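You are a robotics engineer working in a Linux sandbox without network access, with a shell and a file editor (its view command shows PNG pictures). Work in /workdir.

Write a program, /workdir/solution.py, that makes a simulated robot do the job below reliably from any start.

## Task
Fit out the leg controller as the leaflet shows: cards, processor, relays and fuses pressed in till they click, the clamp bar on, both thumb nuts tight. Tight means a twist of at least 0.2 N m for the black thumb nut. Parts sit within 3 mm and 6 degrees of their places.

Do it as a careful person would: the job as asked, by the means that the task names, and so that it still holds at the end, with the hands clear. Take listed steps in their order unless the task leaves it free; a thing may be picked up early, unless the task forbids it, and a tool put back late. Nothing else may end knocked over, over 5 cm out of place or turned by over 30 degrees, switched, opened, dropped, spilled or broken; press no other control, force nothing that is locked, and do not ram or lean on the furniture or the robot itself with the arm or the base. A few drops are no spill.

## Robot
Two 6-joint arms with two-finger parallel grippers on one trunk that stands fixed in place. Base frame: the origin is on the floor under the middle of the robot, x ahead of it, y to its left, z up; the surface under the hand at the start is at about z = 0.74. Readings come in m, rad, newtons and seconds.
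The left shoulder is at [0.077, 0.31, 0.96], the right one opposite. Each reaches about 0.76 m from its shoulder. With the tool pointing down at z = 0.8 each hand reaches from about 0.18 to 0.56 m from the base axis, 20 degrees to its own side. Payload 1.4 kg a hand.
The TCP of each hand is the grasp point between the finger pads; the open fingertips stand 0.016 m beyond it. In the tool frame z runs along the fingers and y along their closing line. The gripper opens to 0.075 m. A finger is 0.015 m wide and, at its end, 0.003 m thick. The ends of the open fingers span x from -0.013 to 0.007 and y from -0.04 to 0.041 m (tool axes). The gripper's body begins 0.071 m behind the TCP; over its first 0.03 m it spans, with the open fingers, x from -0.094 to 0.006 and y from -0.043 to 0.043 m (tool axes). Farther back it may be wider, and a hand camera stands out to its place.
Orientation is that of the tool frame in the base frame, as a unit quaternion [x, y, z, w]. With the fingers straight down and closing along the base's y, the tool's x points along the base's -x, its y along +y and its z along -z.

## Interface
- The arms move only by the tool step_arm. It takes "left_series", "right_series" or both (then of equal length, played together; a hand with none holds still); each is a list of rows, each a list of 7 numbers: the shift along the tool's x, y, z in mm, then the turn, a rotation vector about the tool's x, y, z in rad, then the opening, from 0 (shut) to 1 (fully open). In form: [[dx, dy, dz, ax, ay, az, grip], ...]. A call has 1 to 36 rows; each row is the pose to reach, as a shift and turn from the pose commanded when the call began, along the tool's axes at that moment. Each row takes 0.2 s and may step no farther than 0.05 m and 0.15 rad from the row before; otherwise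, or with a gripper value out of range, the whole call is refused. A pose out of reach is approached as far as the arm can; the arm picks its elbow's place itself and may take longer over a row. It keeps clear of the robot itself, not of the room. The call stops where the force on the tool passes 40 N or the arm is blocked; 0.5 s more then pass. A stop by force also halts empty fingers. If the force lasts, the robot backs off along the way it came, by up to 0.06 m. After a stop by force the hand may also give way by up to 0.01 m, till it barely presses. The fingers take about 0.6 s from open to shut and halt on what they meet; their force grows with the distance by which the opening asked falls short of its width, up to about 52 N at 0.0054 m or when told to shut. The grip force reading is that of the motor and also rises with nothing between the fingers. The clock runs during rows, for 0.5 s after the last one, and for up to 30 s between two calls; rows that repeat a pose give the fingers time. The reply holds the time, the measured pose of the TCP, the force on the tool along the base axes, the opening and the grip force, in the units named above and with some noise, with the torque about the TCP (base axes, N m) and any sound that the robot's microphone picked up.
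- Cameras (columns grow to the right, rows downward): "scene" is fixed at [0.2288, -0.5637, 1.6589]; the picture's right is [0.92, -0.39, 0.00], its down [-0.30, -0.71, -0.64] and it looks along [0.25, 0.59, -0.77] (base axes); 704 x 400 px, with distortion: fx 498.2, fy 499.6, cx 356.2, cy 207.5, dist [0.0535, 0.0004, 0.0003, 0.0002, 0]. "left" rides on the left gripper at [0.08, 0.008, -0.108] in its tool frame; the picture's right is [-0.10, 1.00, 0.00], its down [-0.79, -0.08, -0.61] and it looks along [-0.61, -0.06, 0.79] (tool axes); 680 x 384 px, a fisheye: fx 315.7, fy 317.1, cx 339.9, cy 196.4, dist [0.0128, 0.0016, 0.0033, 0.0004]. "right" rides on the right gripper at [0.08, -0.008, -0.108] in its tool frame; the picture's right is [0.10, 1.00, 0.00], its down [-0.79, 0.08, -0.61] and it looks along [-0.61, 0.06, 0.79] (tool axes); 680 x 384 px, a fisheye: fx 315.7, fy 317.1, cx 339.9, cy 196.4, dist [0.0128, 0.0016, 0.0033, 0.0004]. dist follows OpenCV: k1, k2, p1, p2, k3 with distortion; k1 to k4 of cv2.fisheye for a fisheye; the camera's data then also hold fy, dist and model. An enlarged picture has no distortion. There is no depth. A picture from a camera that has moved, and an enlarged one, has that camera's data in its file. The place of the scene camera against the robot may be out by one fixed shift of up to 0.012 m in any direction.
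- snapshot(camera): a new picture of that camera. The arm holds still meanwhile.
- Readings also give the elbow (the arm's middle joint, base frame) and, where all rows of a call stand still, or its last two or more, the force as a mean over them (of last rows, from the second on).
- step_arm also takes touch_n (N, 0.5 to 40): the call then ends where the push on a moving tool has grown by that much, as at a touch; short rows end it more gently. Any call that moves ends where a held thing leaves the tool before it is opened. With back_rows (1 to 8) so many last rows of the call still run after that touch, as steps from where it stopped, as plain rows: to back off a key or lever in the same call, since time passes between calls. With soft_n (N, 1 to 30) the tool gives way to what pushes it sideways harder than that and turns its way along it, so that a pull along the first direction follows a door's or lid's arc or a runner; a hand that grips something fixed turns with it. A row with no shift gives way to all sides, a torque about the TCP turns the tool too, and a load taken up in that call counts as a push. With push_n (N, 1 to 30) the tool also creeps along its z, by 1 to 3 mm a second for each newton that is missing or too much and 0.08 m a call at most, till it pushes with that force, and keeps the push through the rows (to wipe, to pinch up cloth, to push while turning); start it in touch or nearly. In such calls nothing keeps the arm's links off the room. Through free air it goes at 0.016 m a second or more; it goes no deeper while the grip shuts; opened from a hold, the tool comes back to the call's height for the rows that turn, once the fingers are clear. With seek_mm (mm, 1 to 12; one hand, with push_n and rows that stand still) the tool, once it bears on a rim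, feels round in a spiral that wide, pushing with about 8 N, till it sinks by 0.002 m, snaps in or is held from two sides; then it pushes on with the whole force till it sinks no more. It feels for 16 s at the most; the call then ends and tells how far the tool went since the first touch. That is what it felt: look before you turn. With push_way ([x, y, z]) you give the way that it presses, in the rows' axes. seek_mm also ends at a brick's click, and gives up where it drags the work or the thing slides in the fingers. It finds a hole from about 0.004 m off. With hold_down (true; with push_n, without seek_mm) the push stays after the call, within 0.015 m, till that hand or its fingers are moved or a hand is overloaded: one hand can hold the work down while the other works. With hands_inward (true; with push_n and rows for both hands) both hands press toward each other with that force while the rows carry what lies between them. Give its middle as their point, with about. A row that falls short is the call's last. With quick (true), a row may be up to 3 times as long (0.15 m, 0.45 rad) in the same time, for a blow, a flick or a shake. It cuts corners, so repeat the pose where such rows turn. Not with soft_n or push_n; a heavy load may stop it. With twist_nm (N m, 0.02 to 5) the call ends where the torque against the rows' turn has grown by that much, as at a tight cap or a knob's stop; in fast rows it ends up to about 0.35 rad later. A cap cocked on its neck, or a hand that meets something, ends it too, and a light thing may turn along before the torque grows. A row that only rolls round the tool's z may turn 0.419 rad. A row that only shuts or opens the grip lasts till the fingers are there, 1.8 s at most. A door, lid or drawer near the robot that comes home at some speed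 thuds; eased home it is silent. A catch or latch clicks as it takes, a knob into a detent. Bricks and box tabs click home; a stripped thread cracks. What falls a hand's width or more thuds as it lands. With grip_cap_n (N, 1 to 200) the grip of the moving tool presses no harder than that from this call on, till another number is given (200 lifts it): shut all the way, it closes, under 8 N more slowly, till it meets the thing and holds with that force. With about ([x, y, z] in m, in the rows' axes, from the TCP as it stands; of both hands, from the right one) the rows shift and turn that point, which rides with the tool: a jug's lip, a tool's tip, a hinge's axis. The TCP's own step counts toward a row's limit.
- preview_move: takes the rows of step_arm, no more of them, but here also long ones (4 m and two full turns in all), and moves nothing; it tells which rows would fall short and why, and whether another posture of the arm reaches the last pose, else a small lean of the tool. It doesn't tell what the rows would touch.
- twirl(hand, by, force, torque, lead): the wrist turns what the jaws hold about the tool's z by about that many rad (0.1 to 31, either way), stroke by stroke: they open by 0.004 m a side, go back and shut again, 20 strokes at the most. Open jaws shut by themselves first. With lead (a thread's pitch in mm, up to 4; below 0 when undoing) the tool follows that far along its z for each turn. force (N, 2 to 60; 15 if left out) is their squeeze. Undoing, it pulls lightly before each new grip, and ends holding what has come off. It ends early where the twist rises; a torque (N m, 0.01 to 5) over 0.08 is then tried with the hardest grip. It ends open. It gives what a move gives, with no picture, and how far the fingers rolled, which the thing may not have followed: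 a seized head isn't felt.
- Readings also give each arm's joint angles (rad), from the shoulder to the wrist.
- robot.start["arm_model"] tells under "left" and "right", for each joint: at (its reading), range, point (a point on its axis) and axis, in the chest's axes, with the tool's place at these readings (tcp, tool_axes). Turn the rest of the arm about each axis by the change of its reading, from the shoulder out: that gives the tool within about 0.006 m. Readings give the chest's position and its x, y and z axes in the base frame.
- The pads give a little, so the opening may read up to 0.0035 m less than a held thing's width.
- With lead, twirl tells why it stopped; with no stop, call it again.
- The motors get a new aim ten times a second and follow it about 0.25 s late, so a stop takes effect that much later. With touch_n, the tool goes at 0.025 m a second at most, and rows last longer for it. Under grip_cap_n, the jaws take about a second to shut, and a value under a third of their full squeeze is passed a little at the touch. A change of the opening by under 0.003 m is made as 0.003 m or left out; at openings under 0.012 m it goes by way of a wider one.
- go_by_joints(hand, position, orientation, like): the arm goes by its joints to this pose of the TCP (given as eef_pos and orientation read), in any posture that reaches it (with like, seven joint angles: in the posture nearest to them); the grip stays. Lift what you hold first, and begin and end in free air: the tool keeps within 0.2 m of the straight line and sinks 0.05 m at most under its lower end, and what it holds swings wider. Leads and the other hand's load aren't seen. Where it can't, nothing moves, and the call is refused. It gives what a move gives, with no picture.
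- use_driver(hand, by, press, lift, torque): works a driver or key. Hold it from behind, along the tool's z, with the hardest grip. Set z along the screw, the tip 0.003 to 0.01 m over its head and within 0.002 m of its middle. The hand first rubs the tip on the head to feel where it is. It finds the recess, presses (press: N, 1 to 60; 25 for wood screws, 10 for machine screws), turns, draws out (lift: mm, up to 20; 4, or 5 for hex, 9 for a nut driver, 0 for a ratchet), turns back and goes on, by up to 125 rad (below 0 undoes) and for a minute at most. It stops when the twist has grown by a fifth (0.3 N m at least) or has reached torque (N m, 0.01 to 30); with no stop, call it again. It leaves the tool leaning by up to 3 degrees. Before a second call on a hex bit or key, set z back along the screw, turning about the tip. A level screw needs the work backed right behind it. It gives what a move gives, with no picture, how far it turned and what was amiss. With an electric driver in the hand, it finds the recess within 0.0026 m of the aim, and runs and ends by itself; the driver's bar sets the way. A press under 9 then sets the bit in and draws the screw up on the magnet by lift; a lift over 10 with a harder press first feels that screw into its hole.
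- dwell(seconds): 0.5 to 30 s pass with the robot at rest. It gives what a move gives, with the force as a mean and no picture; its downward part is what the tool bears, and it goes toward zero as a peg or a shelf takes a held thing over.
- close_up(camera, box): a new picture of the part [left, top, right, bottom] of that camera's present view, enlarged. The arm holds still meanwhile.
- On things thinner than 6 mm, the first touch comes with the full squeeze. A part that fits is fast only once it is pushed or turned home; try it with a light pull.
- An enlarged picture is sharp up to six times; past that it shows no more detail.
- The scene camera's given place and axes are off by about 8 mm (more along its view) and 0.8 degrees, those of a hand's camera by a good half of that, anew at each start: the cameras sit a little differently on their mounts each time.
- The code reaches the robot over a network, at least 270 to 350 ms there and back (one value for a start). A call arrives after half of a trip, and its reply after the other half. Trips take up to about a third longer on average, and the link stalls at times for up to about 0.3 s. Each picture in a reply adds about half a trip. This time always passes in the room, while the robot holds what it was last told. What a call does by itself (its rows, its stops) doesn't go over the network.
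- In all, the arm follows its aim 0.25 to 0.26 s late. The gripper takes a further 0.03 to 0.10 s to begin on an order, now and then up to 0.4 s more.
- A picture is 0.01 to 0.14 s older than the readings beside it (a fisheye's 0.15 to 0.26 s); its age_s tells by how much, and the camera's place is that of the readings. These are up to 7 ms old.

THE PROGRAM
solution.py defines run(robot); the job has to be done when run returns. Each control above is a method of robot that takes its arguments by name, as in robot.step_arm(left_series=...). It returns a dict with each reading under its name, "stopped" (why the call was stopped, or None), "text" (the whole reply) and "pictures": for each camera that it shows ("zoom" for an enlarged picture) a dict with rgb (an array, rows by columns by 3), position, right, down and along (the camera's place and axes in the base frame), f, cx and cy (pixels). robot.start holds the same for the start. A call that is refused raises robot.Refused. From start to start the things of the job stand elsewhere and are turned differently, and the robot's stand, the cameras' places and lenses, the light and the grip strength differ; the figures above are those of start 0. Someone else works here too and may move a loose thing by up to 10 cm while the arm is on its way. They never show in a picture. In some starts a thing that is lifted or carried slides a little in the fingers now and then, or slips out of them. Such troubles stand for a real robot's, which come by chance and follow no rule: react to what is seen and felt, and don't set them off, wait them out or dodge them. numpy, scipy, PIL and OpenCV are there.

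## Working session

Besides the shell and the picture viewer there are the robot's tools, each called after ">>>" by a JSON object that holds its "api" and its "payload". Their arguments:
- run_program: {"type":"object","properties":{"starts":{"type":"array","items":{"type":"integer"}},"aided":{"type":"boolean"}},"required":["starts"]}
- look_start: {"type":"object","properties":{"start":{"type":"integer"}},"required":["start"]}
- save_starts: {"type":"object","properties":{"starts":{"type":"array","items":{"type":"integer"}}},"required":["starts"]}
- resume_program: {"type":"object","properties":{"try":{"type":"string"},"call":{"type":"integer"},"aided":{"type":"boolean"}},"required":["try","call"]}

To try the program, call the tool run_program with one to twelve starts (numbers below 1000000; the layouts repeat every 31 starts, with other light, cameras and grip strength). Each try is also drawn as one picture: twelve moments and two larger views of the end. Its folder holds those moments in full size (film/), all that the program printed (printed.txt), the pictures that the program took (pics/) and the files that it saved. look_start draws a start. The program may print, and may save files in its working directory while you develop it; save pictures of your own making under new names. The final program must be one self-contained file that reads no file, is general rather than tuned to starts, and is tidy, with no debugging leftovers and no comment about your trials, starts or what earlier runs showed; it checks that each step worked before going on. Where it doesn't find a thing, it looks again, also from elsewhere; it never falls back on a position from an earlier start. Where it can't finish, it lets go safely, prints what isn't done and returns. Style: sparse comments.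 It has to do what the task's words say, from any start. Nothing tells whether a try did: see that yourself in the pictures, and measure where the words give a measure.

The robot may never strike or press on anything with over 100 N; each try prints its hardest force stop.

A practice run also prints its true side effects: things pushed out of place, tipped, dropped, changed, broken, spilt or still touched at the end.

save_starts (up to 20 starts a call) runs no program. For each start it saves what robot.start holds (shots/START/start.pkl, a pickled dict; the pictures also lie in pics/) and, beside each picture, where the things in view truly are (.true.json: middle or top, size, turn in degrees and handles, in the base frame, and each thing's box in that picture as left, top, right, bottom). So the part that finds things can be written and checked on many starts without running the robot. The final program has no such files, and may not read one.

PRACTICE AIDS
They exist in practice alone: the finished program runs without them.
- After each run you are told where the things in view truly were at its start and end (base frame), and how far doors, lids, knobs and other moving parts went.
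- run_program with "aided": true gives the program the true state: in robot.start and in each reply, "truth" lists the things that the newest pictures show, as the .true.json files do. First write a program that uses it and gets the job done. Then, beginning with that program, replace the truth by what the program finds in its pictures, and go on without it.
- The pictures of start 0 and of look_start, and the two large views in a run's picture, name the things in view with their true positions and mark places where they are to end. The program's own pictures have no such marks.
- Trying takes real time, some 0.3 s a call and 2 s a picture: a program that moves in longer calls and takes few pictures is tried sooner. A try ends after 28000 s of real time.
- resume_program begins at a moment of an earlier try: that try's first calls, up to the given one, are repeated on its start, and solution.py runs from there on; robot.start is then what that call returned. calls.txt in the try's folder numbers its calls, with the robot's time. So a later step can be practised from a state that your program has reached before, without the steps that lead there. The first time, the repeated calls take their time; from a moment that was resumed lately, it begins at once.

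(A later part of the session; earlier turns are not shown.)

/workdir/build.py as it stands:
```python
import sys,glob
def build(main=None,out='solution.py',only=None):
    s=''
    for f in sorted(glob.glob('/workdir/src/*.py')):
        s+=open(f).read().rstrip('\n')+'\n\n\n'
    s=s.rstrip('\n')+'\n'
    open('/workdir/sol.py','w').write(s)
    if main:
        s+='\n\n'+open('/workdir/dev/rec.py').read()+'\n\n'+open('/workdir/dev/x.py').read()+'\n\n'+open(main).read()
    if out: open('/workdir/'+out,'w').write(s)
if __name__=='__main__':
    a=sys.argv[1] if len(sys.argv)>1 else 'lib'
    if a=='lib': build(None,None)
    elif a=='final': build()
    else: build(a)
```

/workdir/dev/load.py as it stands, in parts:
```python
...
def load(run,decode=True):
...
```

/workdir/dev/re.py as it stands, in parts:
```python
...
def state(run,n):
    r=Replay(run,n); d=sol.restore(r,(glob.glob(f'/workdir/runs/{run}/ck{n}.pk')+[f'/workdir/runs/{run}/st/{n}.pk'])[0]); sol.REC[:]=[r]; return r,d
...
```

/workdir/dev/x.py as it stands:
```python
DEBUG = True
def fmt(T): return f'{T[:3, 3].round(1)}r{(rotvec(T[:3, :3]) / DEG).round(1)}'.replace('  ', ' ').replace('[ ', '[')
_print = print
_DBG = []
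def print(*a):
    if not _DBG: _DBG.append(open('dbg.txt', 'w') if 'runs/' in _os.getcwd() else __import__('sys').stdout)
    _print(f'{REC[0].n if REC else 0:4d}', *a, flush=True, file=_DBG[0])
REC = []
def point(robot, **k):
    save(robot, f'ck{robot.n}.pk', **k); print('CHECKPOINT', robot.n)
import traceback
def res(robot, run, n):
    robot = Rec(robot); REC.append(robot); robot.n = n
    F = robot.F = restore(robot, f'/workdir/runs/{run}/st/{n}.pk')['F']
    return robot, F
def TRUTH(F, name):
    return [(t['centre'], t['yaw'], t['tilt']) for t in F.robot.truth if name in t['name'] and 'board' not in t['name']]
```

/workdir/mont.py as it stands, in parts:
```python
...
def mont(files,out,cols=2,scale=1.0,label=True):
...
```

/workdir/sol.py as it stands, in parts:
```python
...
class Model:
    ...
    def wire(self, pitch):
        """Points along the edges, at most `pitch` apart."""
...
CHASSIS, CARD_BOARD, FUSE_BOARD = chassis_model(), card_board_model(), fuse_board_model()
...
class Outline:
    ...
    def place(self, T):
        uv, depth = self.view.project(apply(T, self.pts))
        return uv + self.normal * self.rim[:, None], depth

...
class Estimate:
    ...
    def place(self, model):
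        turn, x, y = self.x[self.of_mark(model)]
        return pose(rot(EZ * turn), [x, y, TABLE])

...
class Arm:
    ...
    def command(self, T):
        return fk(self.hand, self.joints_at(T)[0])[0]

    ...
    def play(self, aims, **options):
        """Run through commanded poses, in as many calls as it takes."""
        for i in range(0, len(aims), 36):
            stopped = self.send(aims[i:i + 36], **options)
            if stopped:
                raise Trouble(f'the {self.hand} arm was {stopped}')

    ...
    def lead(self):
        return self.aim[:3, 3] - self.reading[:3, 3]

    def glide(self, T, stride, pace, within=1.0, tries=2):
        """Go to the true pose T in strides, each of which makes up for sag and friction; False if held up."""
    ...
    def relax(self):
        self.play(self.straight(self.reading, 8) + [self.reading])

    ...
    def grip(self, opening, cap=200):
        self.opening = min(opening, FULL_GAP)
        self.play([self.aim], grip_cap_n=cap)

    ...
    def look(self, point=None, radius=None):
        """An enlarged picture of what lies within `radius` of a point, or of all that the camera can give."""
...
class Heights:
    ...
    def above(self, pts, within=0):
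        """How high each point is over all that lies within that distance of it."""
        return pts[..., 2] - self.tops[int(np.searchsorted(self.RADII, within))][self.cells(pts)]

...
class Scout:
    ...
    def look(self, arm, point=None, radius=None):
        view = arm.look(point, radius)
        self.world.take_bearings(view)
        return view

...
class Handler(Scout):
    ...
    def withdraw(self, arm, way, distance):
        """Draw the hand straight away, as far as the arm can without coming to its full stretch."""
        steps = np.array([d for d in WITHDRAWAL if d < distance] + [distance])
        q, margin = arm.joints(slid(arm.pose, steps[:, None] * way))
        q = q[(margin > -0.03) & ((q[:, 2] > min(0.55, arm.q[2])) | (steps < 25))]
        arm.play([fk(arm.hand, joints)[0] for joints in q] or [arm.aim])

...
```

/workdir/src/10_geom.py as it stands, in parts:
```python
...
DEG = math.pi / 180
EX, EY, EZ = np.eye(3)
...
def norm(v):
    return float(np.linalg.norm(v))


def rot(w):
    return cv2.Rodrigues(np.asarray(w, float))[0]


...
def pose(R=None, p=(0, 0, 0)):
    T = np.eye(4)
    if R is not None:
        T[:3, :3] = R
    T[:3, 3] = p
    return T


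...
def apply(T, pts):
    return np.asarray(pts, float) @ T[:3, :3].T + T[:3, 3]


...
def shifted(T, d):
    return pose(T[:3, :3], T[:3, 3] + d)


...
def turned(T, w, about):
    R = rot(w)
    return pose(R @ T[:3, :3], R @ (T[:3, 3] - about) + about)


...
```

View /workdir/tmp/a.png

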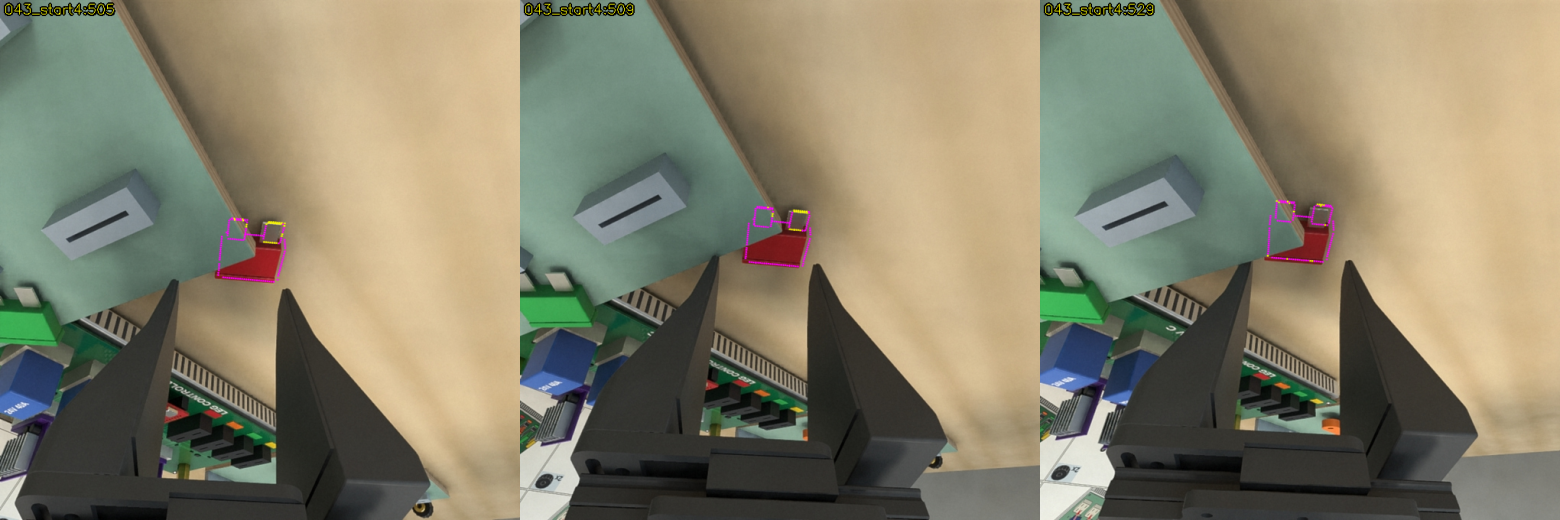

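```bash
cd /workdir && export OMP_NUM_THREADS=1 OPENBLAS_NUM_THREADS=1; head -30 runs/043_start4/dbg.txt | cut -c1-150; python3 - <<'E'
from dev.re import *
for n in (40,504,824):
    ns=sorted(int(f.split('/')[-1][:-3]) for f in glob.glob('runs/043_start4/st/*.pk')); n=min(ns,key=lambda k:abs(k-n))
    r,d=state('043_start4',n); F=d['F']
    print(n,[ (m is FUSE_BOARD, m is CARD_BOARD, fmt(F.world.estimate.place(m))) for m in F.world.estimate.found])
    print([(t['name'],t['centre'],t['yaw']) for e in r.L[max(n-30,0):n+2] for t in e[3].get('truth',[]) if 'board' in t['name']][-2:])
E
sed -n 1,175p src/50_world.py
```

```text
  34    holder motor card [467. 508. 775.] 0.48
  34    holder motor card [466. 452. 775.] 0.41
  34    cand purple [414. 356. 758.] 0.85 3 [0.68]
  34    cand purple [448. 304. 758.] 0.63 3 [0.65]
  34    cand red [443.  -5. 756.] 0.8 3 [0.03, 0.7]
  34    cand red [ 496. -101.  751.] 0.59 3 [0.05]
  34    cand red [522. -79. 756.] 0.53 3 [0.49]
  34    cand blue [ 463. -179.  769.] 0.86 3 [0.68]
  34    cand blue [ 593. -237.  762.] 0.83 3 [0.71]
  34    cand orange [588. -88. 756.] 0.89 3 [0.71]
  34    cand green [528. -13. 759.] 0.74 3 [0.47]
  34    cand yellow [ 403. -251.  755.] 0.77 3 [0.72]
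  34    cand dark [593. 462. 755.] 0.81 3 [0.51]
  34    cand dark [466. 578. 758.] 0.53 2 [0.51]
  38     inspect motor card 0.68 0.2 [466.2 455. 759.3]r[0.1  0.4 -90.6] 0 [ 0.1  0.3 -1.3]
  38   plan motor card 1.9 ('left', '[3.9 -5.5 46.1]r[-110.4 110.4  29.6]', 10.2, '[460.8 450.9 806.3]r[0.9 150.2  0.2]')
  40     sight 0.88 105 0.87 282 [ 0.2  0.8 -0.9] 0.3
  43     sight 0.85 99 0.8 279 [0.  0.1 0. ] 0.2
  46     miss [-0.   0.1 -0.5]
  47     shut 8.6 10.2
  50     hold 0.65 0.67 87 [-0.1 0.2 0.6]r[0.2 0.1 -0. ] 8.6
  50   bring left 0.8 0.8 False
  50       way [54. 40. -3.]
  52     hold 0.66 0.66 89  8.6
  52     offset [1.7 -0.4 35. ]r[-0.  0.3 -0.3]
  56     hold 0.67 0.65 88  8.6
  56     offset [-1.5 -0.5 15.9]r[-0.1 0.1 0.2]
  62     landed [0.6 0.5 7.7]r[0.1 -0.4 -0.1] [0. 0.]
  65     offset [0.1 -0.  5.7]r[-0.2 -0.2 0. ]
  67       ! stopped in row 2 (left hand): it sank and bears again, or is held from two sides; the commanded pose is now the measured one snap
39 [(False, False, '[560.1 140.8 740. ]r[0.  0. -88.5]'), (True, False, '[520.4 -125.5 740. ]r[0.  0. -89.7]'), (False, True, '[524.1 426.4 740. ]r[-0.  -0. -90.5]')]
[('motor card board', [0.531, 0.425, 0.753], -91.0), ('motor card board', [0.531, 0.425, 0.753], -91.0)]
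504 [(False, False, '[560.3 141.4 740. ]r[0.  0. -88.4]'), (True, False, '[520.3 -125.6 740. ]r[0.  0. -89.6]'), (False, True, '[524.1 426.7 740. ]r[-0.  -0. -90.5]')]
[('fuse and relay board', [0.463, -0.095, 0.764], -100.0), ('fuse and relay board', [0.463, -0.095, 0.764], -100.0)]
824 [(False, False, '[558.8 140.7 740. ]r[0.  0. -88.4]'), (True, False, '[520.4 -125.6 740. ]r[0.  0. -89.6]'), (False, True, '[524.2 426.8 740. ]r[-0.  -0. -90.4]')]
[('fuse and relay board', [0.537, -0.233, 0.753], -99.0), ('fuse and relay board', [0.537, -0.233, 0.753], -99.0)]
# ---------------------------------------------------------------- what lies where

BENCH = (290, -660), (810, 680)
MARK_COLOURS = {CHASSIS: ('pcb', PCB_TOP), CARD_BOARD: ('mat', 11), FUSE_BOARD: ('mat', 11)}
LOOKALIKES = {'green': ('green',), 'red': ('red', 'orange'), 'orange': ('orange', 'red', 'brass'),
              'yellow': ('yellow', 'brass'), 'dark': MATERIALS}
WHITE = 200.0
VIEW_PLAY = 0.7


class Part:
    def __init__(self, kind, T, score):
        self.kind, self.model, self.T, self.score = kind, kind.model, T, score
        self.arm = self.held = self.width = self.seat = None
        self.doubt, self.tried = 1.0, []

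    @property
    def pose(self):
        if self.arm:
            return self.arm.pose @ self.held
        return self.T

    @property
    def centre(self):
        return apply(self.pose, self.model.centre)


class World:
    def __init__(self):
        self.estimate = Estimate()
        self.parts = []
        self.fixtures = []

    @property
    def chassis(self):
        return self.estimate.place(CHASSIS)

    def over_chassis(self, point):
        return bool(np.all(np.abs(apply(inv(self.chassis), point)[:2]) < [120, 75]))

    def loose(self, kind=None):
        return [p for p in self.parts if p.arm is None and p.seat is None and kind in (None, p.kind)]

    def missing(self, kind):
        return len(kind.seats) - sum(p.kind is kind for p in self.parts)

    def marks(self):
        return [(model, self.estimate.place(model)) for model in self.estimate.found]

    def things(self, without=(), near=None, reach=70):
        """(model, pose) of all things but those named, or of those near a point."""
        out = [(model, T) for model, T in self.marks() + self.fixtures if model not in without]
        out += [(p.model, p.pose if p.seat is None else self.chassis @ p.seat) for p in self.parts if p not in without]
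        return [(m, T) for m, T in out if near is None or norm(apply(T, m.centre) - near) < m.radius + reach]

    def find_mark(self, model, view):
        """Search one view for the chassis or a board that is not known yet."""
        colour, height = MARK_COLOURS[model]
        ground = Ground(view, *BENCH, TABLE + height, 4.0)
        for other, T in self.marks():
            ground.open *= 1 - ground.cover(other, T, 8)
        if ground.mask(colour).sum() * 16 < 9000:
            return False
        starts = flat_guesses(model, colour, [ground], TABLE, 4)
        if not starts:
            return False
        held = stiffness(4, 20) if model is CHASSIS else stiffness([0.5, 0.5, 4], [12, 12, 2])
        starts = [shifted(T, d) for T in starts for d in ([0, 0, 0], [9, 0, 0], [-9, 0, 0], [0, 9, 0], [0, -9, 0])]
        fit = best_fit(model, starts, [view], error=12, held=held, count=400)
        if fit.quality < 0.45 or fit.seen < 120 or overlap(model, fit.T, colour, view)[0] < 0.55:
            return False
        if model is not CHASSIS:
            twin = FUSE_BOARD if model is CARD_BOARD else CARD_BOARD
            if fit_pose(twin, fit.T, [view], error=2, held=held, count=400).quality > fit.quality - 0.08:
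                return False
        self.estimate.add(model, fit.T)
        view.arm.correct(model, fit, view)
        view.arm.settled = True
        return True

    def find_leaflet(self, views):
        grounds = [Ground(view, *BENCH, TABLE, 6.0) for view in views]
        for ground in grounds:
            for model, T in self.marks():
                ground.open *= 1 - ground.cover(model, T, 8)
        fits = [fit_pose(LEAFLET, T, views, self.marks(), 30, stiffness([1, 1, 8], [25, 25, 2]), play=2)
                for T in flat_guesses(LEAFLET_FOOT, 'white', grounds, TABLE, 3)]
        fits = sorted((fit for fit in fits if fit.quality > 0.4), key=lambda fit: -fit.quality * fit.seen)
        self.fixtures = [(LEAFLET, fit.T) for fit in fits[:1]]

    def take_bearings(self, view):
        """Correct the estimate by the marks in a new view."""
        arm = view.arm
        if not arm.settled:
            if CHASSIS in self.estimate.found:
                self.recover(CHASSIS, view)
            else:
                self.find_mark(CHASSIS, view)
            if not arm.settled:
                return
            self.white_balance(view)
        for model, T in self.marks():
            if view.inside(view.project(apply(T, model.wire(12.0)))[0]).mean() > 0.15:
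                arm.locate(model, view, self.things([model], apply(T, model.centre), 140))

    def review(self, views):
        """Put earlier views right by what is known now."""
        for view in views:
            self.estimate.moved(view.arm.hand, np.ones(6))
            view.T = view.arm.pose_at(view.q) @ view.arm.mount
            self.take_bearings(view)
            self.estimate.moved(view.arm.hand, np.ones(6))

    def recover(self, model, view):
        """Find a known mark again where the arm's or the mark's place is far out."""
        colour, height = MARK_COLOURS[model]
        known = self.estimate.place(model)
        ground = Ground(view, known[:2, 3] - 260, known[:2, 3] + 260, TABLE + height, 4.0)
        starts = [T for T in flat_guesses(model, colour, [ground], TABLE, 4) if angle(T[:3, :3], known[:3, :3]) < 1]
        starts = [shifted(T, d) for T in starts + [known]
                  for d in ([0, 0, 0], [9, 0, 0], [-9, 0, 0], [0, 9, 0], [0, -9, 0])]
        fit = best_fit(model, starts, [view], self.things([model]), error=12, held=stiffness(4, 20), count=400)
        if fit.quality < 0.45 or fit.seen < 100:
            return False
        view.arm.correct(model, fit, view)
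        view.arm.settled = True
        return True

    def white_balance(self, view):
        spots = np.array([(x + a, y + b, z) for x, y, z in CARD_SEATS for a in (-4, 4) for b in range(-20, 21, 4)])
        uv = view.project(apply(self.chassis, spots))[0]
        uv = uv[view.inside(uv, 2) & (view.cast(self.marks(), uv)[1] == MAT['white'])]
        if len(uv) > 15:
            view.arm.white = np.median(view.sample(uv[None])[0], axis=0) / view.gain
            view.arm.gain = np.clip(WHITE / view.arm.white, 0.75, 1.8)
            view.balance(view.arm.gain)

    def score(self, kind, fit, others):
        """How well a fitted pose agrees with the pictures' edges and colours, and with resting on something."""
        shares, areas = np.array([overlap(kind.model, fit.T, kind.colours[0], v, others) for v in fit.views]).T
        return fit.quality * float(shares @ areas / (areas.sum() + 20)) * self.rests(kind, fit.T, others)

    def rests(self, kind, T, others):
        if T[2, 3] > TABLE + 110 or any(p.arm and norm(p.centre - T[:3, 3]) < 60 for p in self.parts):
            return 1.0
        pts = kind.model.wire(3.0)
        world = apply(T, pts)
        gaps = np.min([world[:, 2] - TABLE] + [m.distance(apply(inv(S), world)) for m, S in others], axis=0)
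        sunk = -min(gaps[pts[:, 2] >= 0].min(), (world[:, 2] - TABLE).min())
        return float(step(sunk, 9, 2.5) * step(gaps.min(), 12, 3)) * 0.7 + 0.3

    def best_views(self, point, views, others, count=3):
        """Up to `count` views that show a point large, unhidden and from different sides."""
        rated = []
        ring = np.array([[0, 0, 8], [12, 0, 6], [-12, 0, 6], [0, 12, 6], [0, -12, 6]])
        for view in views:
            uv, depth = view.project(point + ring)
            shown = view.inside(uv, 3) & (view.cast(others, uv)[0] > depth - 15)
            if shown.mean() > 0.5:
                rated.append((shown.mean() ** 2 * view.f / depth[0], unit(view.T[:3, 3] - point), view))
        out = []
        while rated and len(out) < count:
            _, way, view = rated.pop(int(np.argmax([r[0] for r in rated])))
            out.append(view)
            rated = [(worth * (0.5 + 0.5 * step(norm(w - way), 0.05, 0.4)), w, v) for worth, w, v in rated]
        return out

    def recognise(self, kind, point, views, others, starts=()):
        """The part of that kind near the point, as it fits best; its doubt is how near another way of lying comes."""
        starts = list(starts)
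        for view in views[:2]:
            starts += guesses(kind.model, kind.colours, view, point, others, reach=kind.model.radius / 3, keep=7)
        found = self.candidates(kind, starts, views, others)
        if found[0].score > 0.12:
            starts = kind.tumbled(kind.laid_flat(found[0].T))
```

>>> {"api": "look_start", "payload": {"start": 4}}

```text
clock: 0.0
left_eef_pos: [0.2402, 0.4855, 0.9652]
left_orientation: [-0.001, 1.0, 0.006, 0.001]
left_contact_force: [0.0, 0.2, 0.0]
left_wrist_torque: [0.03, 0.02, -0.01]
left_finger_gap: 0.0749
left_grasp_force: 0.0
left_joint angles: [-0.686, 0.066, 0.0, 1.815, 1.251, 1.58, -0.686]
left_elbow: [0.0891, 0.3239, 1.223]
right_eef_pos: [0.2814, -0.4378, 0.9644]
right_orientation: [0.001, 1.0, -0.004, -0.002]
right_contact_force: [-0.3, 0.3, 0.9]
right_wrist_torque: [-0.03, -0.02, 0.0]
right_finger_gap: 0.0749
right_grasp_force: 0.0
right_joint angles: [-0.473, 0.103, 0.0, 1.778, 1.258, 1.581, -0.471]
right_elbow: [0.102, -0.3218, 1.223]
chest position: [-0.0001, 0.0001, 0.9599]
chest axes: [[1.0, 0.0, 0.0], [0.0, 1.0, 0.0], [0.0, 0.0, 1.0]]
pictures: runs/047_start4/pics/000_scene.png, runs/047_start4/pics/000_right.png, runs/047_start4/pics/000_left.png
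```

```bash
cd /workdir && export OMP_NUM_THREADS=1 OPENBLAS_NUM_THREADS=1; cat > dev/bd.py <<'E'
# boards' true moves during runs
from dev.re import *
for run in sorted(sum([glob.glob(f'/workdir/runs/{p}') for p in sys.argv[1:]],[])):
    run=run.split('/')[-1]; last={}; lastn={}
    try: L=load(run,False)
    except Exception: continue
    for n,name,k,r in L:
        if name!='close_up': continue
        for t in r.get('truth',[]):
            if 'board' in t['name'] or 'chassis' in t['name'] or 'leaflet' in t['name']:
                c=np.r_[np.array(t['centre'])*1000,t['yaw']]
                if t['name'] in last and np.abs((c-last[t['name']]+180)%360-180).max()>3.5: print(run,lastn[t['name']],n,t['name'],last[t['name']],c,t['tilt'])
                if t['name'] not in last or np.abs(c-last[t['name']]).max()>3.5: last[t['name']]=c
                lastn[t['name']]=n
E
python3 -m dev.bd '03?_start*' '04[0-5]_start*'; grep -vE "anchored|way|hold|sight" runs/043_start4/dbg.txt | awk '($1>=250 && $1<=400)' | cut -c1-170 | head -50
```

```text
031_start14 373 377 leg controller chassis [518.  67. 785.  -1.] [510.  72. 786.   0.] 0
031_start14 383 387 leg controller chassis [510.  72. 786.   0.] [505.  73. 785.   0.] 0
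034_start9 353 365 leg controller chassis [520.  50. 785. -90.] [516.  52. 785. -88.] 0
039_start14 475 478 leg controller chassis [518.  66. 785.   0.] [454.  59. 785.   2.] 0
039_start14 478 481 leg controller chassis [454.  59. 785.   2.] [436. 130. 785. -49.] 0
043_start4 276 284 fuse and relay board [ 524. -127.  753.  -90.] [ 514. -118.  765.  -90.] 6
043_start4 284 286 fuse and relay board [ 514. -118.  765.  -90.] [ 464.  -94.  764. -100.] 5
043_start4 555 557 fuse and relay board [ 464.  -94.  764. -100.] [ 538. -244.  827.  -99.] 30
043_start4 563 572 fuse and relay board [ 538. -244.  827.  -99.] [ 535. -247.  819. -100.] 27
043_start4 572 594 fuse and relay board [ 535. -247.  819. -100.] [ 537. -233.  753.  -99.] 0
043_start9 1244 1255 leg controller chassis [520.  50. 785. -90.] [516.  53. 785. -88.] 0
 253     landed [0.3 1.7 9. ]r[0.1 -0.3 0. ] [0. 0.]
 256     offset [0. 0.6 5.6]r[0.2 -0.4 -0. ]
 258       ! stopped in row 2 (left hand): it sank and bears again, or is held from two sides; the commanded pose is now the measured one snap
 260     offset [0.2 0.6 0.5]r[-0.6 0.6 -0. ]
 264 time motor card 418 38
 269     inspect processor 0.58 0.56 [509.8 -92.1 759.2]r[-0.3 -0.4 135.5] 1 [-0.5 -1.4  1. ]
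 269   plan processor 9.0 ('left', '[6.8 4. 21.9]r[173.9  0. -46.6]', 26.0, '[501.9 -90.3 781. ]r[57.4 140. -14.9]')
 280     miss [-1.6 -1.9 -1.5]
 281     shut 25.0 26.0
 284   bring left inf 8.1 ('[0. -6.2 -7.6]r[-23.5 23.5 87.8]', '[379.5 116.3 856.4]r[-81.2 -56.5 -38.6]')
 296     miss [-0.3  0.8  0.8]
 297     shut 26.9 28.0
 302   bring right inf 3.6 ('[-3.7 4. 23.6]r[0. 165.  0.]', '[337. -68.2 855.3]r[-71.1 47.6 12.5]')
 304       pushed? 0.43 0.45 [-1.2  1.1 -3.5]
 313     miss [ 0.1  1.  -0.2]
 314     shut 25.0 26.0
 319   bring left 0.3 0.3 False
 321     offset [4.  0.2 36. ]r[0.5 -0.5 -0.2]
 326     offset [-1.2 1.2 16.9]r[-0.1 -0.  0.2]
 331     landed [0.2 0.2 7.3]r[-0.1 -0.1 -0.2] [0. 0.]
 334     offset [0.1 1.3 6.4]r[0.2 0.2 -0.1]
 338     offset [0.2 0.1 3.3]r[0.1 0.7 -0.2]
 339     press 13 [-1. -0.9 -3. ]r[-0.2 0.6 0.2]
 340     press 16 [-0.9 -1.3 -2.7]r[-0.2 0.6 0.2]
 341       ! None snap
 341     press 19 [-0.1 -1.7 0.3]r[-0.  0.6 0.2]
 345 time processor 549 45
 350     inspect relay 0.0 0.98 [592.6 -230.5 772.3]r[58.8 164.7 25.5] 116 [-2.3  5.8  2.5]
 350 TROUBLE Lost the relay is not where it was 
 358       pushed? 0.19 0.2 [-6.   5.5 -1.1]
 360    cand blue [ 489. -280.  756.] 0.65 3 [0.39]
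 360    cand orange [526. -84. 756.] 0.24 2 [0.45]
 364     inspect relay 0.5 0.76 [488.8 -275.8 765.5]r[162.6 -76.1 -0.1] 0 [-1.8  1.1  0.2]
 364   plan relay 3.8 ('right', '[0.7 0. -1.7]r[23.5  -0. -178.5]', 28.0, '[489.3 -276.4 766.9]r[-70.5 -150.5  -8.6]')
 372     miss [-0.6  0.3 -0.4]
 373     shut 26.9 28.0
 376   bring right inf 3.6 ('[0. -3.8 26.7]r[-119.3 119.3  15.7]', '[455.2 -20.5 888.8]r[-62. -71.7 -79.3]')
 389     miss [0.8 1.8 0.3]
 390     shut 21.4 22.0
 395   bring left 0.3 0.3 False
 397     offset [-0.6 -1.1 34.3]r[0.1 -0.1 0. ]
```

```bash
cd /workdir && export OMP_NUM_THREADS=1 OPENBLAS_NUM_THREADS=1; python3 -m dev.hv 043_start4:267 043_start4:269 043_start4:276 043_start4:284 043_start4:286;  python3 -m dev.tr 043_start4 269 288 left "processor"; grep -vE "anchored" runs/043_start4/dbg.txt | awk '($1>=269 && $1<=290)' | cut -c1-170
```

```text
269 pic [('red processor module', [0.514, -0.093, 0.764], 135.0, 1)]
270 step_arm   [269.9 451.1 979.3] [1.3, 0.0, -0.1] 18.6 {} 
271 step_arm 25 [-238.1 -546.3  152. ] [507.7 -93.7 832.4] [-1.21, 1.71, 0.44] 36.5 {} 
272 pic [('red processor module', [0.514, -0.093, 0.764], 135.0, 1)]
273 step_arm 4 [ 4.9 -3.3 11.3] [506.9 -98.1 819.6] [-1.5, 0.7, 0.7] 36.5 {} 
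274 step_arm 7 [ 5.7 -3.1 11.3] [ 507.5 -102.8  809.2] [-0.3, -0.3, -0.3] 36.5 {} 
275 step_arm 3 [2.9 0.1 0.4] [ 504.7 -100.1  801.6] [1.9, -2.0, -0.5] 36.5 {} 
276 pic [('red processor module', [0.514, -0.093, 0.764], 135.0, 1)]
277 step_arm 4 [3.4 0.6 6.8] [ 506.6 -102.   800.4] [0.6, 0.3, 1.2] 36.5 {} 
278 step_arm 10 [ 7.5  0.3 10.3] [ 507.8 -103.   787.6] [1.8, -1.8, 0.5] 36.5 {} 
279 step_arm 4 [3.1 1.9 0.1] [ 507.2 -102.8  787.8] [5.0, -5.2, 3.7] 36.5 {} 
280 step_arm 4 [2.7 1.5 0.5] [ 506.5 -100.4  787.4] [0.3, -1.1, 1.6] 36.5 {} 
281 step_arm 1 [0. 0. 0.] [506.7 -99.  787.2] [-3.53, 2.82, 1.39] 25.0 {'grip_cap_n': 200} 
282 step_arm 9 [-32.5  -1.  -44.3] [497.9 -92.  805.9] [4.2, -4.1, -4.1] 25.0 {} 
283 step_arm 2 [0. 0. 0.] [497.8 -92.2 805.9] [0.94, -1.05, -4.05] 25.0 {} 
284 pic [('red processor module', [0.503, -0.086, 0.78], 135.0, 4)]
285 step_arm 32 [ 199.7   78.4 -160.8] [384.7 138.  858.4] [1.79, 1.08, -1.67] 25.0 {} 
286 pic [('red processor module', [0.386, 0.119, 0.856], 20.0, 97)]
287 step_arm   [384.7 138.2 858.5] [0.97, 0.75, -1.04] 25.0 {} 
288 pic [('red processor module', [0.386, 0.119, 0.856], 20.0, 97)]
 269     inspect processor 0.58 0.56 [509.8 -92.1 759.2]r[-0.3 -0.4 135.5] 1 [-0.5 -1.4  1. ]
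 269   plan processor 9.0 ('left', '[6.8 4. 21.9]r[173.9  0. -46.6]', 26.0, '[501.9 -90.3 781. ]r[57.4 140. -14.9]')
 272     sight 0.62 178 0.8 677 [ 0.4 -0.2 -0.2] 0.6
 276     sight 0.63 175 0.79 548 [-0.  -0.   0.1] 0.1
 280     miss [-1.6 -1.9 -1.5]
 281     shut 25.0 26.0
 284     hold 0.43 0.45 164 [0.1 -0.1 0.5]r[-1.1 0.6 -0.1] 25.0
 284   bring left inf 8.1 ('[0. -6.2 -7.6]r[-23.5 23.5 87.8]', '[379.5 116.3 856.4]r[-81.2 -56.5 -38.6]')
 284       way [30. -1.]
 286     hold 0.3 0.29 167  25.0
 288     sight 0.59 152 0.9 1322 [ 0.7 -0.9  1.8] 0.6
```

View /workdir/tmp/a.png

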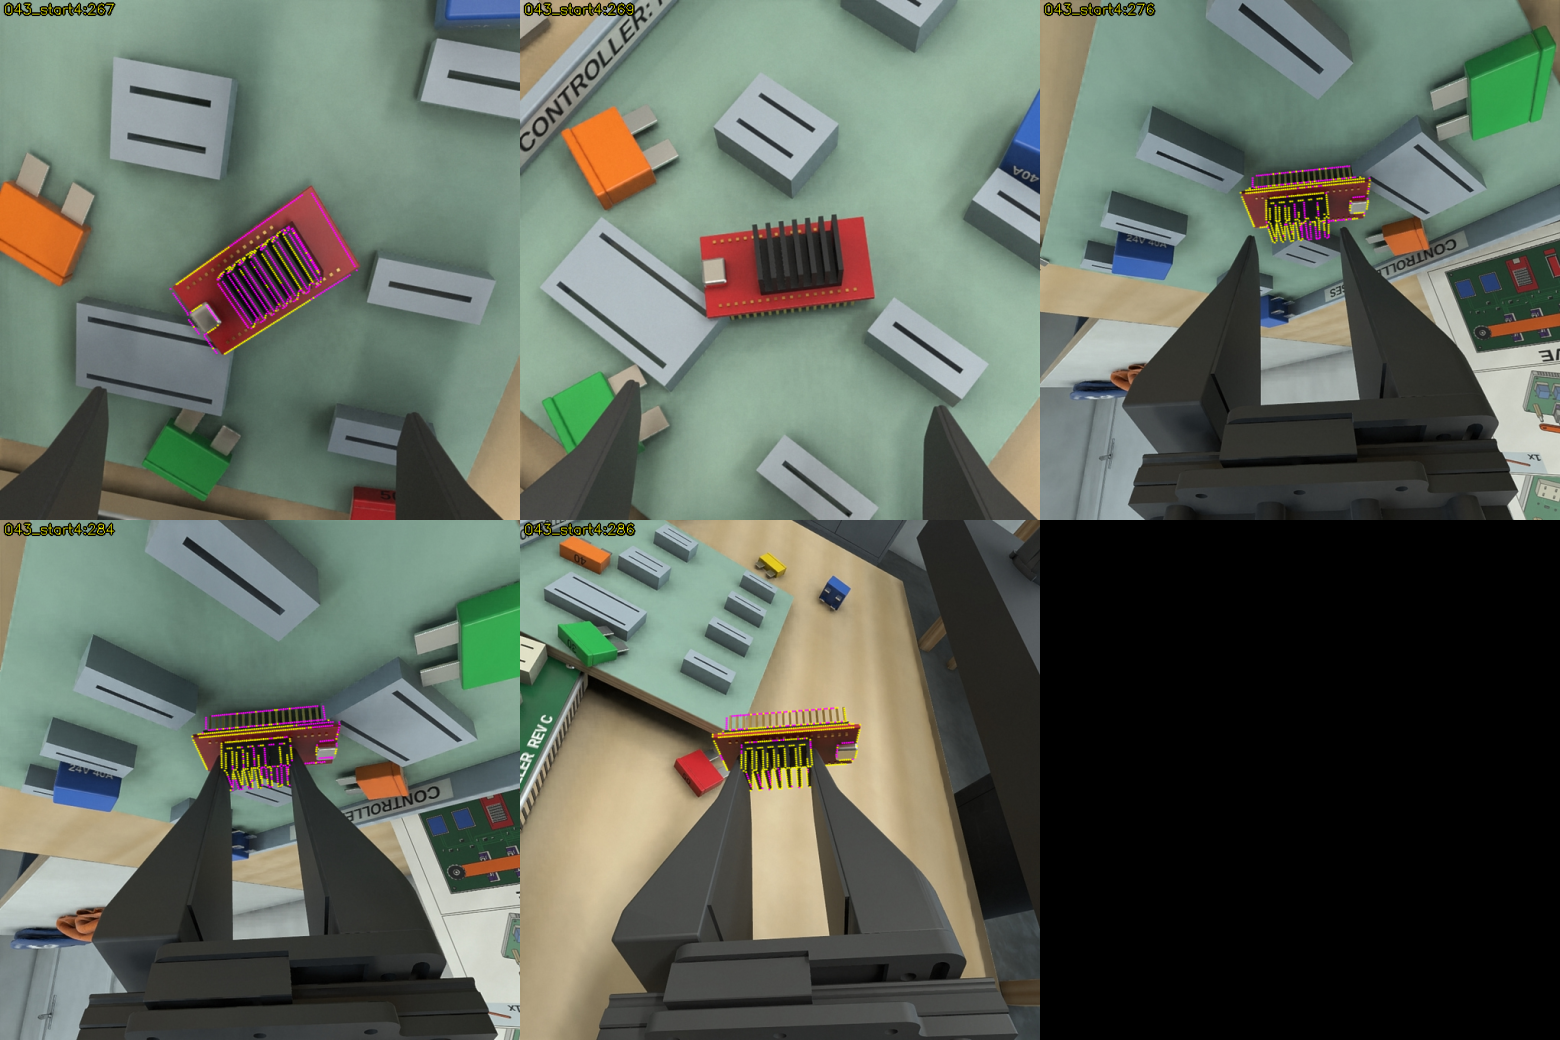

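```bash
cd /workdir && export OMP_NUM_THREADS=1 OPENBLAS_NUM_THREADS=1; cat > dev/lift.py <<'E'
from dev.re import *
out=[]
for run in sorted(sum([glob.glob(f'/workdir/runs/{p}') for p in sys.argv[1:]],[])):
    run=run.split('/')[-1]
    try: L=[e for e in load(run,False) if e[1]!='note']
    except Exception: continue
    if L[1][0]!=1: continue
    plan=None
    for l in open(f'/workdir/runs/{run}/dbg.txt'):
        w=l.split()
        if len(w)<2: continue
        if w[1]=='plan': plan=' '.join(w[2:4])
        if w[1]=='shut' and plan:
            n=int(w[0]); h='left' if 'left_series' in L[n][2] else 'right'
            if n+2<len(L) and h+'_series' in L[n+1][2] and len(L[n+1][2][h+'_series'])>5:
                a=np.array(L[n][3][h+'_eef_pos'])*1000; b=np.array(L[n+2][3][h+'_eef_pos'])*1000
                f=L[n+2][3].get(h+'_mean force',L[n+2][3][h+'_contact_force'])
                out.append((round(b[2]-a[2],1),round(norm((b-a)[:2]),1),f[2],run,n,plan,L[n][3][h+'_joint angles'][3]))
            plan=None
out.sort()
print(len(out)); 
for o in out[:14]: print(o)
print(np.percentile([o[0] for o in out],[5,25,50,75,95]),np.percentile([o[2] for o in out],[0,1,5,25,50,75,95]))
print(sorted(out,key=lambda o:o[2])[:6])
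E
python3 -m dev.lift '03?_start*' '04[0-5]_start*'
```

```text
304
(np.float64(18.7), 11.2, -4.05, '043_start4', 281, 'processor 9.0', 0.869)
(np.float64(24.9), 0.6, -0.52, '043_start5', 329, 'processor 6.7', 0.492)
(np.float64(25.4), 6.0, -3.11, '043_start4', 552, 'red fuse', 1.203)
(np.float64(28.0), 9.4, -0.86, '038_start14', 618, 'relay 6.2', 1.068)
(np.float64(30.8), 11.1, -0.97, '038_start14', 536, 'relay 4.8', 1.035)
(np.float64(33.6), 1.0, -0.96, '043_start4', 649, 'orange fuse', 0.808)
(np.float64(34.6), 2.8, -0.79, '043_start4', 373, 'relay 3.8', 0.981)
(np.float64(35.0), 1.2, -1.02, '031_start14', 229, 'processor 1.7', 0.869)
(np.float64(35.0), 4.7, -0.48, '031_start9', 456, 'orange fuse', 1.431)
(np.float64(35.4), 2.8, -0.95, '031_start14', 270, 'relay 5.2', 1.047)
(np.float64(35.4), 4.5, -1.04, '038_start14', 701, 'red fuse', 1.543)
(np.float64(35.5), 2.5, -0.96, '038_start14', 334, 'processor 1.8', 0.878)
(np.float64(35.8), 1.3, -1.17, '032_start8', 498, 'motor card', 1.709)
(np.float64(35.9), 0.7, -0.38, '031_start8', 921, 'red fuse', 1.002)
[36.3  38.8  39.85 40.92 42.38] [-4.05 -1.52 -1.3  -1.05 -0.93 -0.8  -0.61]
[(np.float64(18.7), 11.2, -4.05, '043_start4', 281, 'processor 9.0', 0.869), (np.float64(25.4), 6.0, -3.11, '043_start4', 552, 'red fuse', 1.203), (np.float64(39.5), 2.8, -1.52, '032_start9', 185, 'processor 1.5', 1.829), (np.float64(40.2), 2.2, -1.52, '031_start8', 131, 'motor card', 1.709), (np.float64(38.9), 2.0, -1.51, '038_start9', 205, 'processor 1.5', 1.824), (np.float64(40.4), 1.1, -1.47, '043_start4', 128, 'motor card', 1.712)]
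```

```bash
cd /workdir && export OMP_NUM_THREADS=1 OPENBLAS_NUM_THREADS=1; cat dev/p2.py | head -20; ls runs/043_start4/st | sort -n | awk -F. '$1>265 && $1<290' | tr '\n' ' '; cat > dev/p3.py <<'E'
def run(robot):
    robot, F = res(robot, '043_start4', 283)
    arm = F.arms[0]; part = arm.part
    def show(t):
        F.look(arm, arm.pose[:3, 3], 120)
        print(t, arm.force, arm.lead.round(1), fmt(arm.pose), [(t['name'][:8], t['centre'], t['yaw'], t['tilt']) for t in robot.truth if 'processor' in t['name'] or 'fuse and' in t['name']])
    show('start')
    goal = part.tried[-1]
    for turn in (0, 10, -10):
        arm.glide(goal, 10, 4, within=2); arm.relax()
        show('down')
        if turn == 0:
            arm.grip(part.width + 6); arm.play([arm.aim] * 2); arm.grip(0)
            F.withdraw(arm, EZ, 30)
        else:
            start = arm.pose
            arm.play([arm.command(shifted(turned(start, EZ * turn * DEG * min(d / 10, 1), part.centre), d * EZ)) for d in (1, 3, 6, 10, 15, 21, 30)])
        arm.play([arm.aim] * 2)
        show(f'up {turn}')
        if arm.force[2] > -1.7: break
E
python3 build.py dev/p3.py
```

```text
def run(robot):
    s = _os.getcwd().split('_start')[1].split('/')[0]
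    robot, F = res(robot, '038_start' + s, {'8': 529, '14': 751}[s])
    kind = [k for k in KINDS if k.name == 'orange fuse'][0]
    print(F.persist(F.fit, kind), TRUTH(F, 'orange blade'))
266.pk 268.pk 271.pk 275.pk 283.pk 285.pk 287.pk 
```

>>> {"api": "resume_program", "payload": {"try": "043_start4", "call": 283, "aided": true}}

```text
start 4: the program ran to its end; ended at 641 s after 31 calls; force stops 0; side effects: ctl processor is still touched; picture: runs/048_start4/film.png
truly, at the start (base frame, m): leg controller chassis middle [0.566, 0.139, 0.785], turned -89.0 degrees; orange clamp bar middle [0.539, 0.425, 0.763], turned -91.0 degrees; purple motor card middle [0.474, 0.507, 0.775], turned -91.0 degrees; purple motor card middle [0.474, 0.451, 0.775], turned -91.0 degrees; purple motor card middle [0.465, 0.295, 0.752], turned -88.0 degrees; purple motor card middle [0.416, 0.353, 0.752], turned -1.0 degrees; yellow blade fuse middle [0.412, -0.252, 0.749], turned 168.0 degrees; green blade fuse middle [0.531, -0.02, 0.755], turned -112.0 degrees; orange blade fuse middle [0.591, -0.096, 0.755], turned -112.0 degrees; red blade fuse middle [0.449, -0.002, 0.755], turned 90.0 degrees; blue power relay middle [0.599, -0.237, 0.762], turned -97.0 degrees; blue power relay middle [0.47, -0.184, 0.762], turned -78.0 degrees; red processor module middle [0.514, -0.093, 0.764], turned 134.0 degrees; black thumb nut middle [0.475, 0.573, 0.753], turned 9.0 degrees; black thumb nut middle [0.598, 0.461, 0.758], turned -143.0 degrees; motor card board middle [0.531, 0.425, 0.753], turned -91.0 degrees
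truly, at the end (base frame, m): leg controller chassis middle [0.566, 0.139, 0.785], turned -89.0 degrees; orange clamp bar middle [0.539, 0.425, 0.763], turned -91.0 degrees; purple motor card middle [0.607, 0.156, 0.787], turned -89.0 degrees; purple motor card middle [0.607, 0.192, 0.787], turned -89.0 degrees; purple motor card middle [0.609, 0.12, 0.788], turned -89.0 degrees; purple motor card middle [0.61, 0.084, 0.788], turned -89.0 degrees; yellow blade fuse middle [0.402, -0.247, 0.744], turned 4.0 degrees; green blade fuse middle [0.528, -0.007, 0.766], turned -99.0 degrees; orange blade fuse middle [0.587, -0.085, 0.762], turned -99.0 degrees; red blade fuse middle [0.447, 0.011, 0.766], turned -103.0 degrees; blue power relay middle [0.59, -0.227, 0.762], turned -91.0 degrees; blue power relay middle [0.464, -0.171, 0.765], turned -91.0 degrees; red processor module middle [0.507, -0.081, 0.772], turned 126.0 degrees; black thumb nut middle [0.475, 0.573, 0.753], turned 9.0 degrees; black thumb nut middle [0.598, 0.461, 0.758], turned -143.0 degrees; fuse and relay board middle [0.52, -0.115, 0.759], turned -91.0 degrees
```

```bash
cd /workdir && d=$(ls -d runs/*_start4 | tail -1); cat $d/dbg.txt $d/printed.txt | cut -c1-260
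```

```text
 284 start [ 0.94 -1.05 -4.05] [ 8.3 -7.1 26.8] [493. -84.1 801.8]r[59.3 142.8 -14.3] [('red proc', [0.503, -0.086, 0.78], 135.0, 4), ('fuse and', [0.514, -0.118, 0.765], -90.0, 6)]
 291 down [-1.4  1.3 -1.1] [ 0.4 -0.2  0.5] [502.1 -90.7 782.7]r[58. 140.2 -15. ] [('red proc', [0.513, -0.092, 0.764], 135.0, 2), ('fuse and', [0.523, -0.125, 0.753], -90.0, 0)]
 297 up 0 [ 2.11 -1.61 -3.76] [ 4.5 -3.4 20.8] [501.4 -91.3 785.7]r[57.6 141.2 -15.8] [('red proc', [0.507, -0.089, 0.772], 135.0, 3), ('fuse and', [0.518, -0.121, 0.759], -90.0, 3)]
 302 down [-2.2  1.9 -1.6] [ 0.  -0.7  3.1] [498.9 -87.2 778.2]r[58.1 140.9 -14.3] [('red proc', [0.507, -0.087, 0.764], 135.0, 3), ('fuse and', [0.518, -0.12, 0.753], -90.0, 0)]
 305 up 10 [-0.79  0.51 -3.83] [ 7.5 -0.4 18.5] [491.1 -87.9 790.3]r[46.9 146.7 -11.9] [('red proc', [0.497, -0.089, 0.774], 144.0, 3), ('fuse and', [0.508, -0.12, 0.76], -85.0, 3)]
 311 down [ 0.4 -0.7  0.5] [ 0.3 -0.8  1.6] [501.8 -91.5 782.9]r[58.2 140. -14.4] [('red proc', [0.511, -0.087, 0.764], 135.0, 3), ('fuse and', [0.523, -0.119, 0.753], -90.0, 0)]
 314 up -10 [ 1.07 -1.11 -3.98] [ 4.  -5.1 20.5] [499.6 -88.7 786.1]r[69.3 137.1 -18. ] [('red proc', [0.507, -0.081, 0.772], 126.0, 3), ('fuse and', [0.52, -0.115, 0.759], -91.0, 3)]
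```

```bash
cd /workdir && export OMP_NUM_THREADS=1 OPENBLAS_NUM_THREADS=1; python3 - <<'E'
from dev.re import *
L=[e for e in load('043_start4',False) if e[1]!='note']
ims=[]
for n,(u,v) in ((267,(.45,.58)),(269,(.42,.55)),(276,(.6,.38)),(284,(.55,.42))):
    p=rgb(L[n][3]['pictures']['zoom'])[...,::-1]; H=p.shape[0]; s=H//6
    ims.append(cv2.resize(p[int(v*H)-s:int(v*H)+s,int(u*H)-s:int(u*H)+s],(560,560),interpolation=cv2.INTER_CUBIC))
mont(ims,'/workdir/tmp/a.png',2)
E
grep -n "PROCESSOR = " -B2 -A10 src/25_things.py; grep -n "FUSE_BOARD = " -B14 -A6 src/25_things.py
```

```text
114-def bar_model():
115-    a = np.linspace(-1, 1, 9) * math.pi / 2
116-    end = np.c_[100 + 10 * np.cos(a), 10 * np.sin(a)]
117-    low, high = [np.c_[np.vstack([end, -end]), np.full(18, z)] for z in (0, BAR_HEIGHT)]
118-    return Model([Solid(low, high, 'orange', smooth=True)] +
119-                 [rod((x, 0), 3.3, span(z, 0.04), 'slot', sides=12) for x in (-100, 100) for z in (0, BAR_HEIGHT)])
120-
121-
122-def nut_model():
123-    return Model([rod((0, 0), 12.6, (5, 14), 'dark', sides=20), rod((0, 0), (12.6, 12), (14, 15), 'dark', sides=20),
124-                  rod((0, 0), 7.3, (0, 5), 'gold'),
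125-                  rod((0, 0), 3.2, span(15, 0.04), 'slot', sides=12), rod((0, 0), 3.6, span(0, 0.04), 'slot', sides=12)])
126-
127-
128:CHASSIS, CARD_BOARD, FUSE_BOARD = chassis_model(), card_board_model(), fuse_board_model()
129-CARD, PROCESSOR, RELAY, BAR, NUT = card_model(), processor_model(), relay_model(), bar_model(), nut_model()
130-FUSES = {colour: fuse_model(colour) for colour in FUSE_COLOURS}
131-LEAFLET = Model([Solid(*[[(x + a, y, z) for a, y in ((0, -210), (2, -210), (2, 210), (0, 210))]
132-                         for x, z in ((0, 7), (148.5, 264))], 'white')])
133-LEAFLET_FOOT = Model([box((0, 50), span(0, 420), (0, 1), 'white'), box((-30, 0), span(0, 460), (0, 1), 'mat')])
```

View /workdir/tmp/a.png

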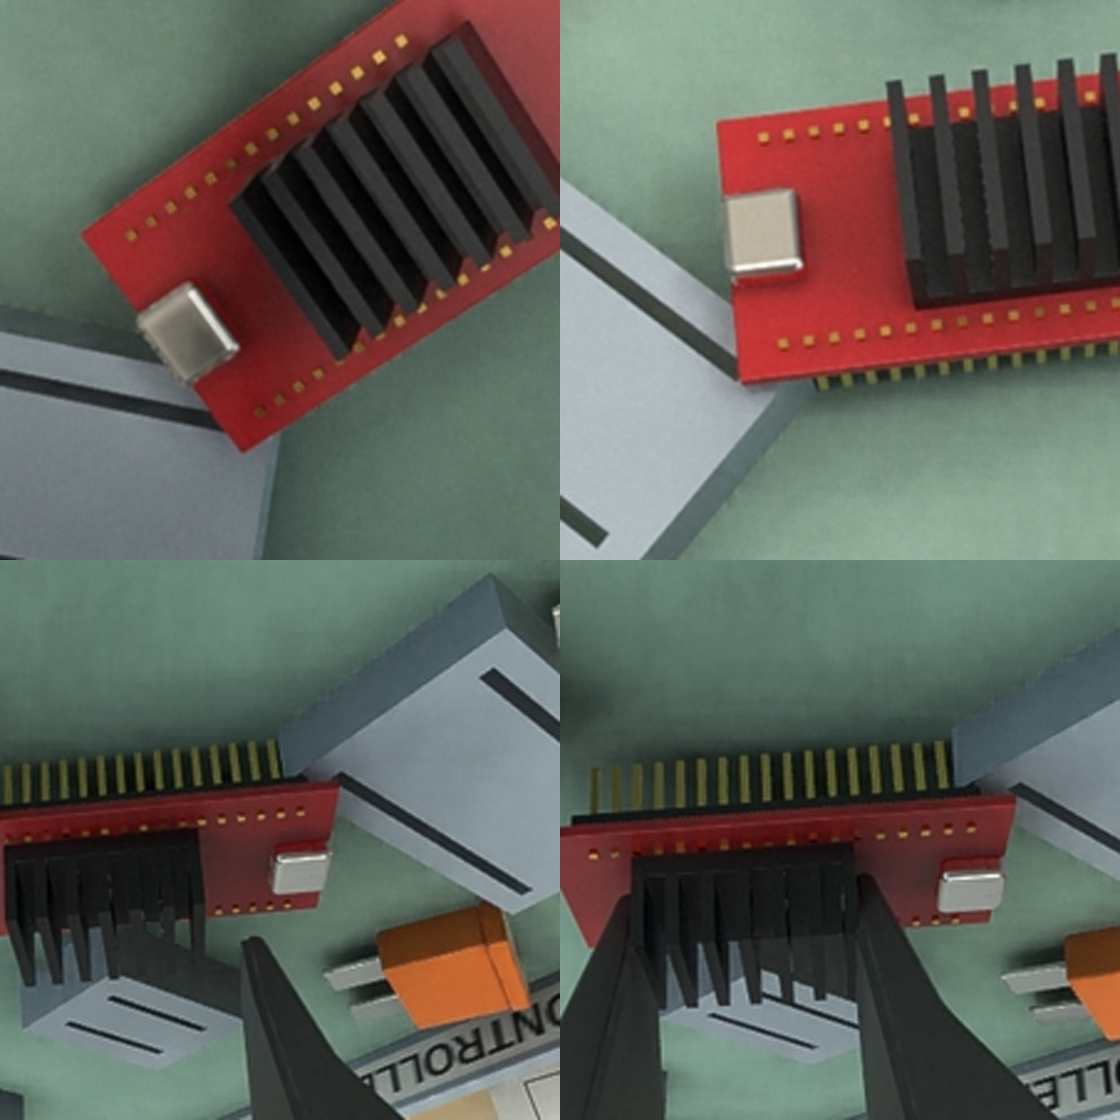

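```bash
cd /workdir && export OMP_NUM_THREADS=1 OPENBLAS_NUM_THREADS=1; cat > dev/p3.py <<'E'
def run(robot):
    robot, F = res(robot, '043_start4', 283)
    arm = F.arms[0]; part = arm.part
    def show(t):
        F.look(arm, arm.pose[:3, 3], 120)
        print(t, arm.force, arm.lead.round(1), fmt(arm.pose), [(t['name'][:8], t['centre'], t['yaw'], t['tilt']) for t in robot.truth if 'processor' in t['name'] or 'fuse and' in t['name']])
    show('start')
    goal = part.tried[-1]
    heights = F.heights(part); wire = apply(goal @ part.held, part.model.wire(2.0))
    ways = [8 * rot(EZ * k * math.pi / 4)[:, 0] for k in range(8)]
    cost = [(heights.above(wire + w, 2) < -3).sum() for w in ways]
    print(cost, (heights.above(wire, 2) < -3).sum(), (heights.above(wire) < -3).sum())
    for i in np.argsort(cost)[:4]:
        arm.glide(goal, 10, 4, within=2)
        show('down')
        print(arm.glide(shifted(goal, ways[i] + EZ), 3, 2), ways[i])
        show('slid')
        F.withdraw(arm, EZ, 30)
        arm.play([arm.aim] * 2)
        show(f'up')
        if arm.force[2] > -1.7: break
E
python3 build.py dev/p3.py
```

```text
(no output)
```

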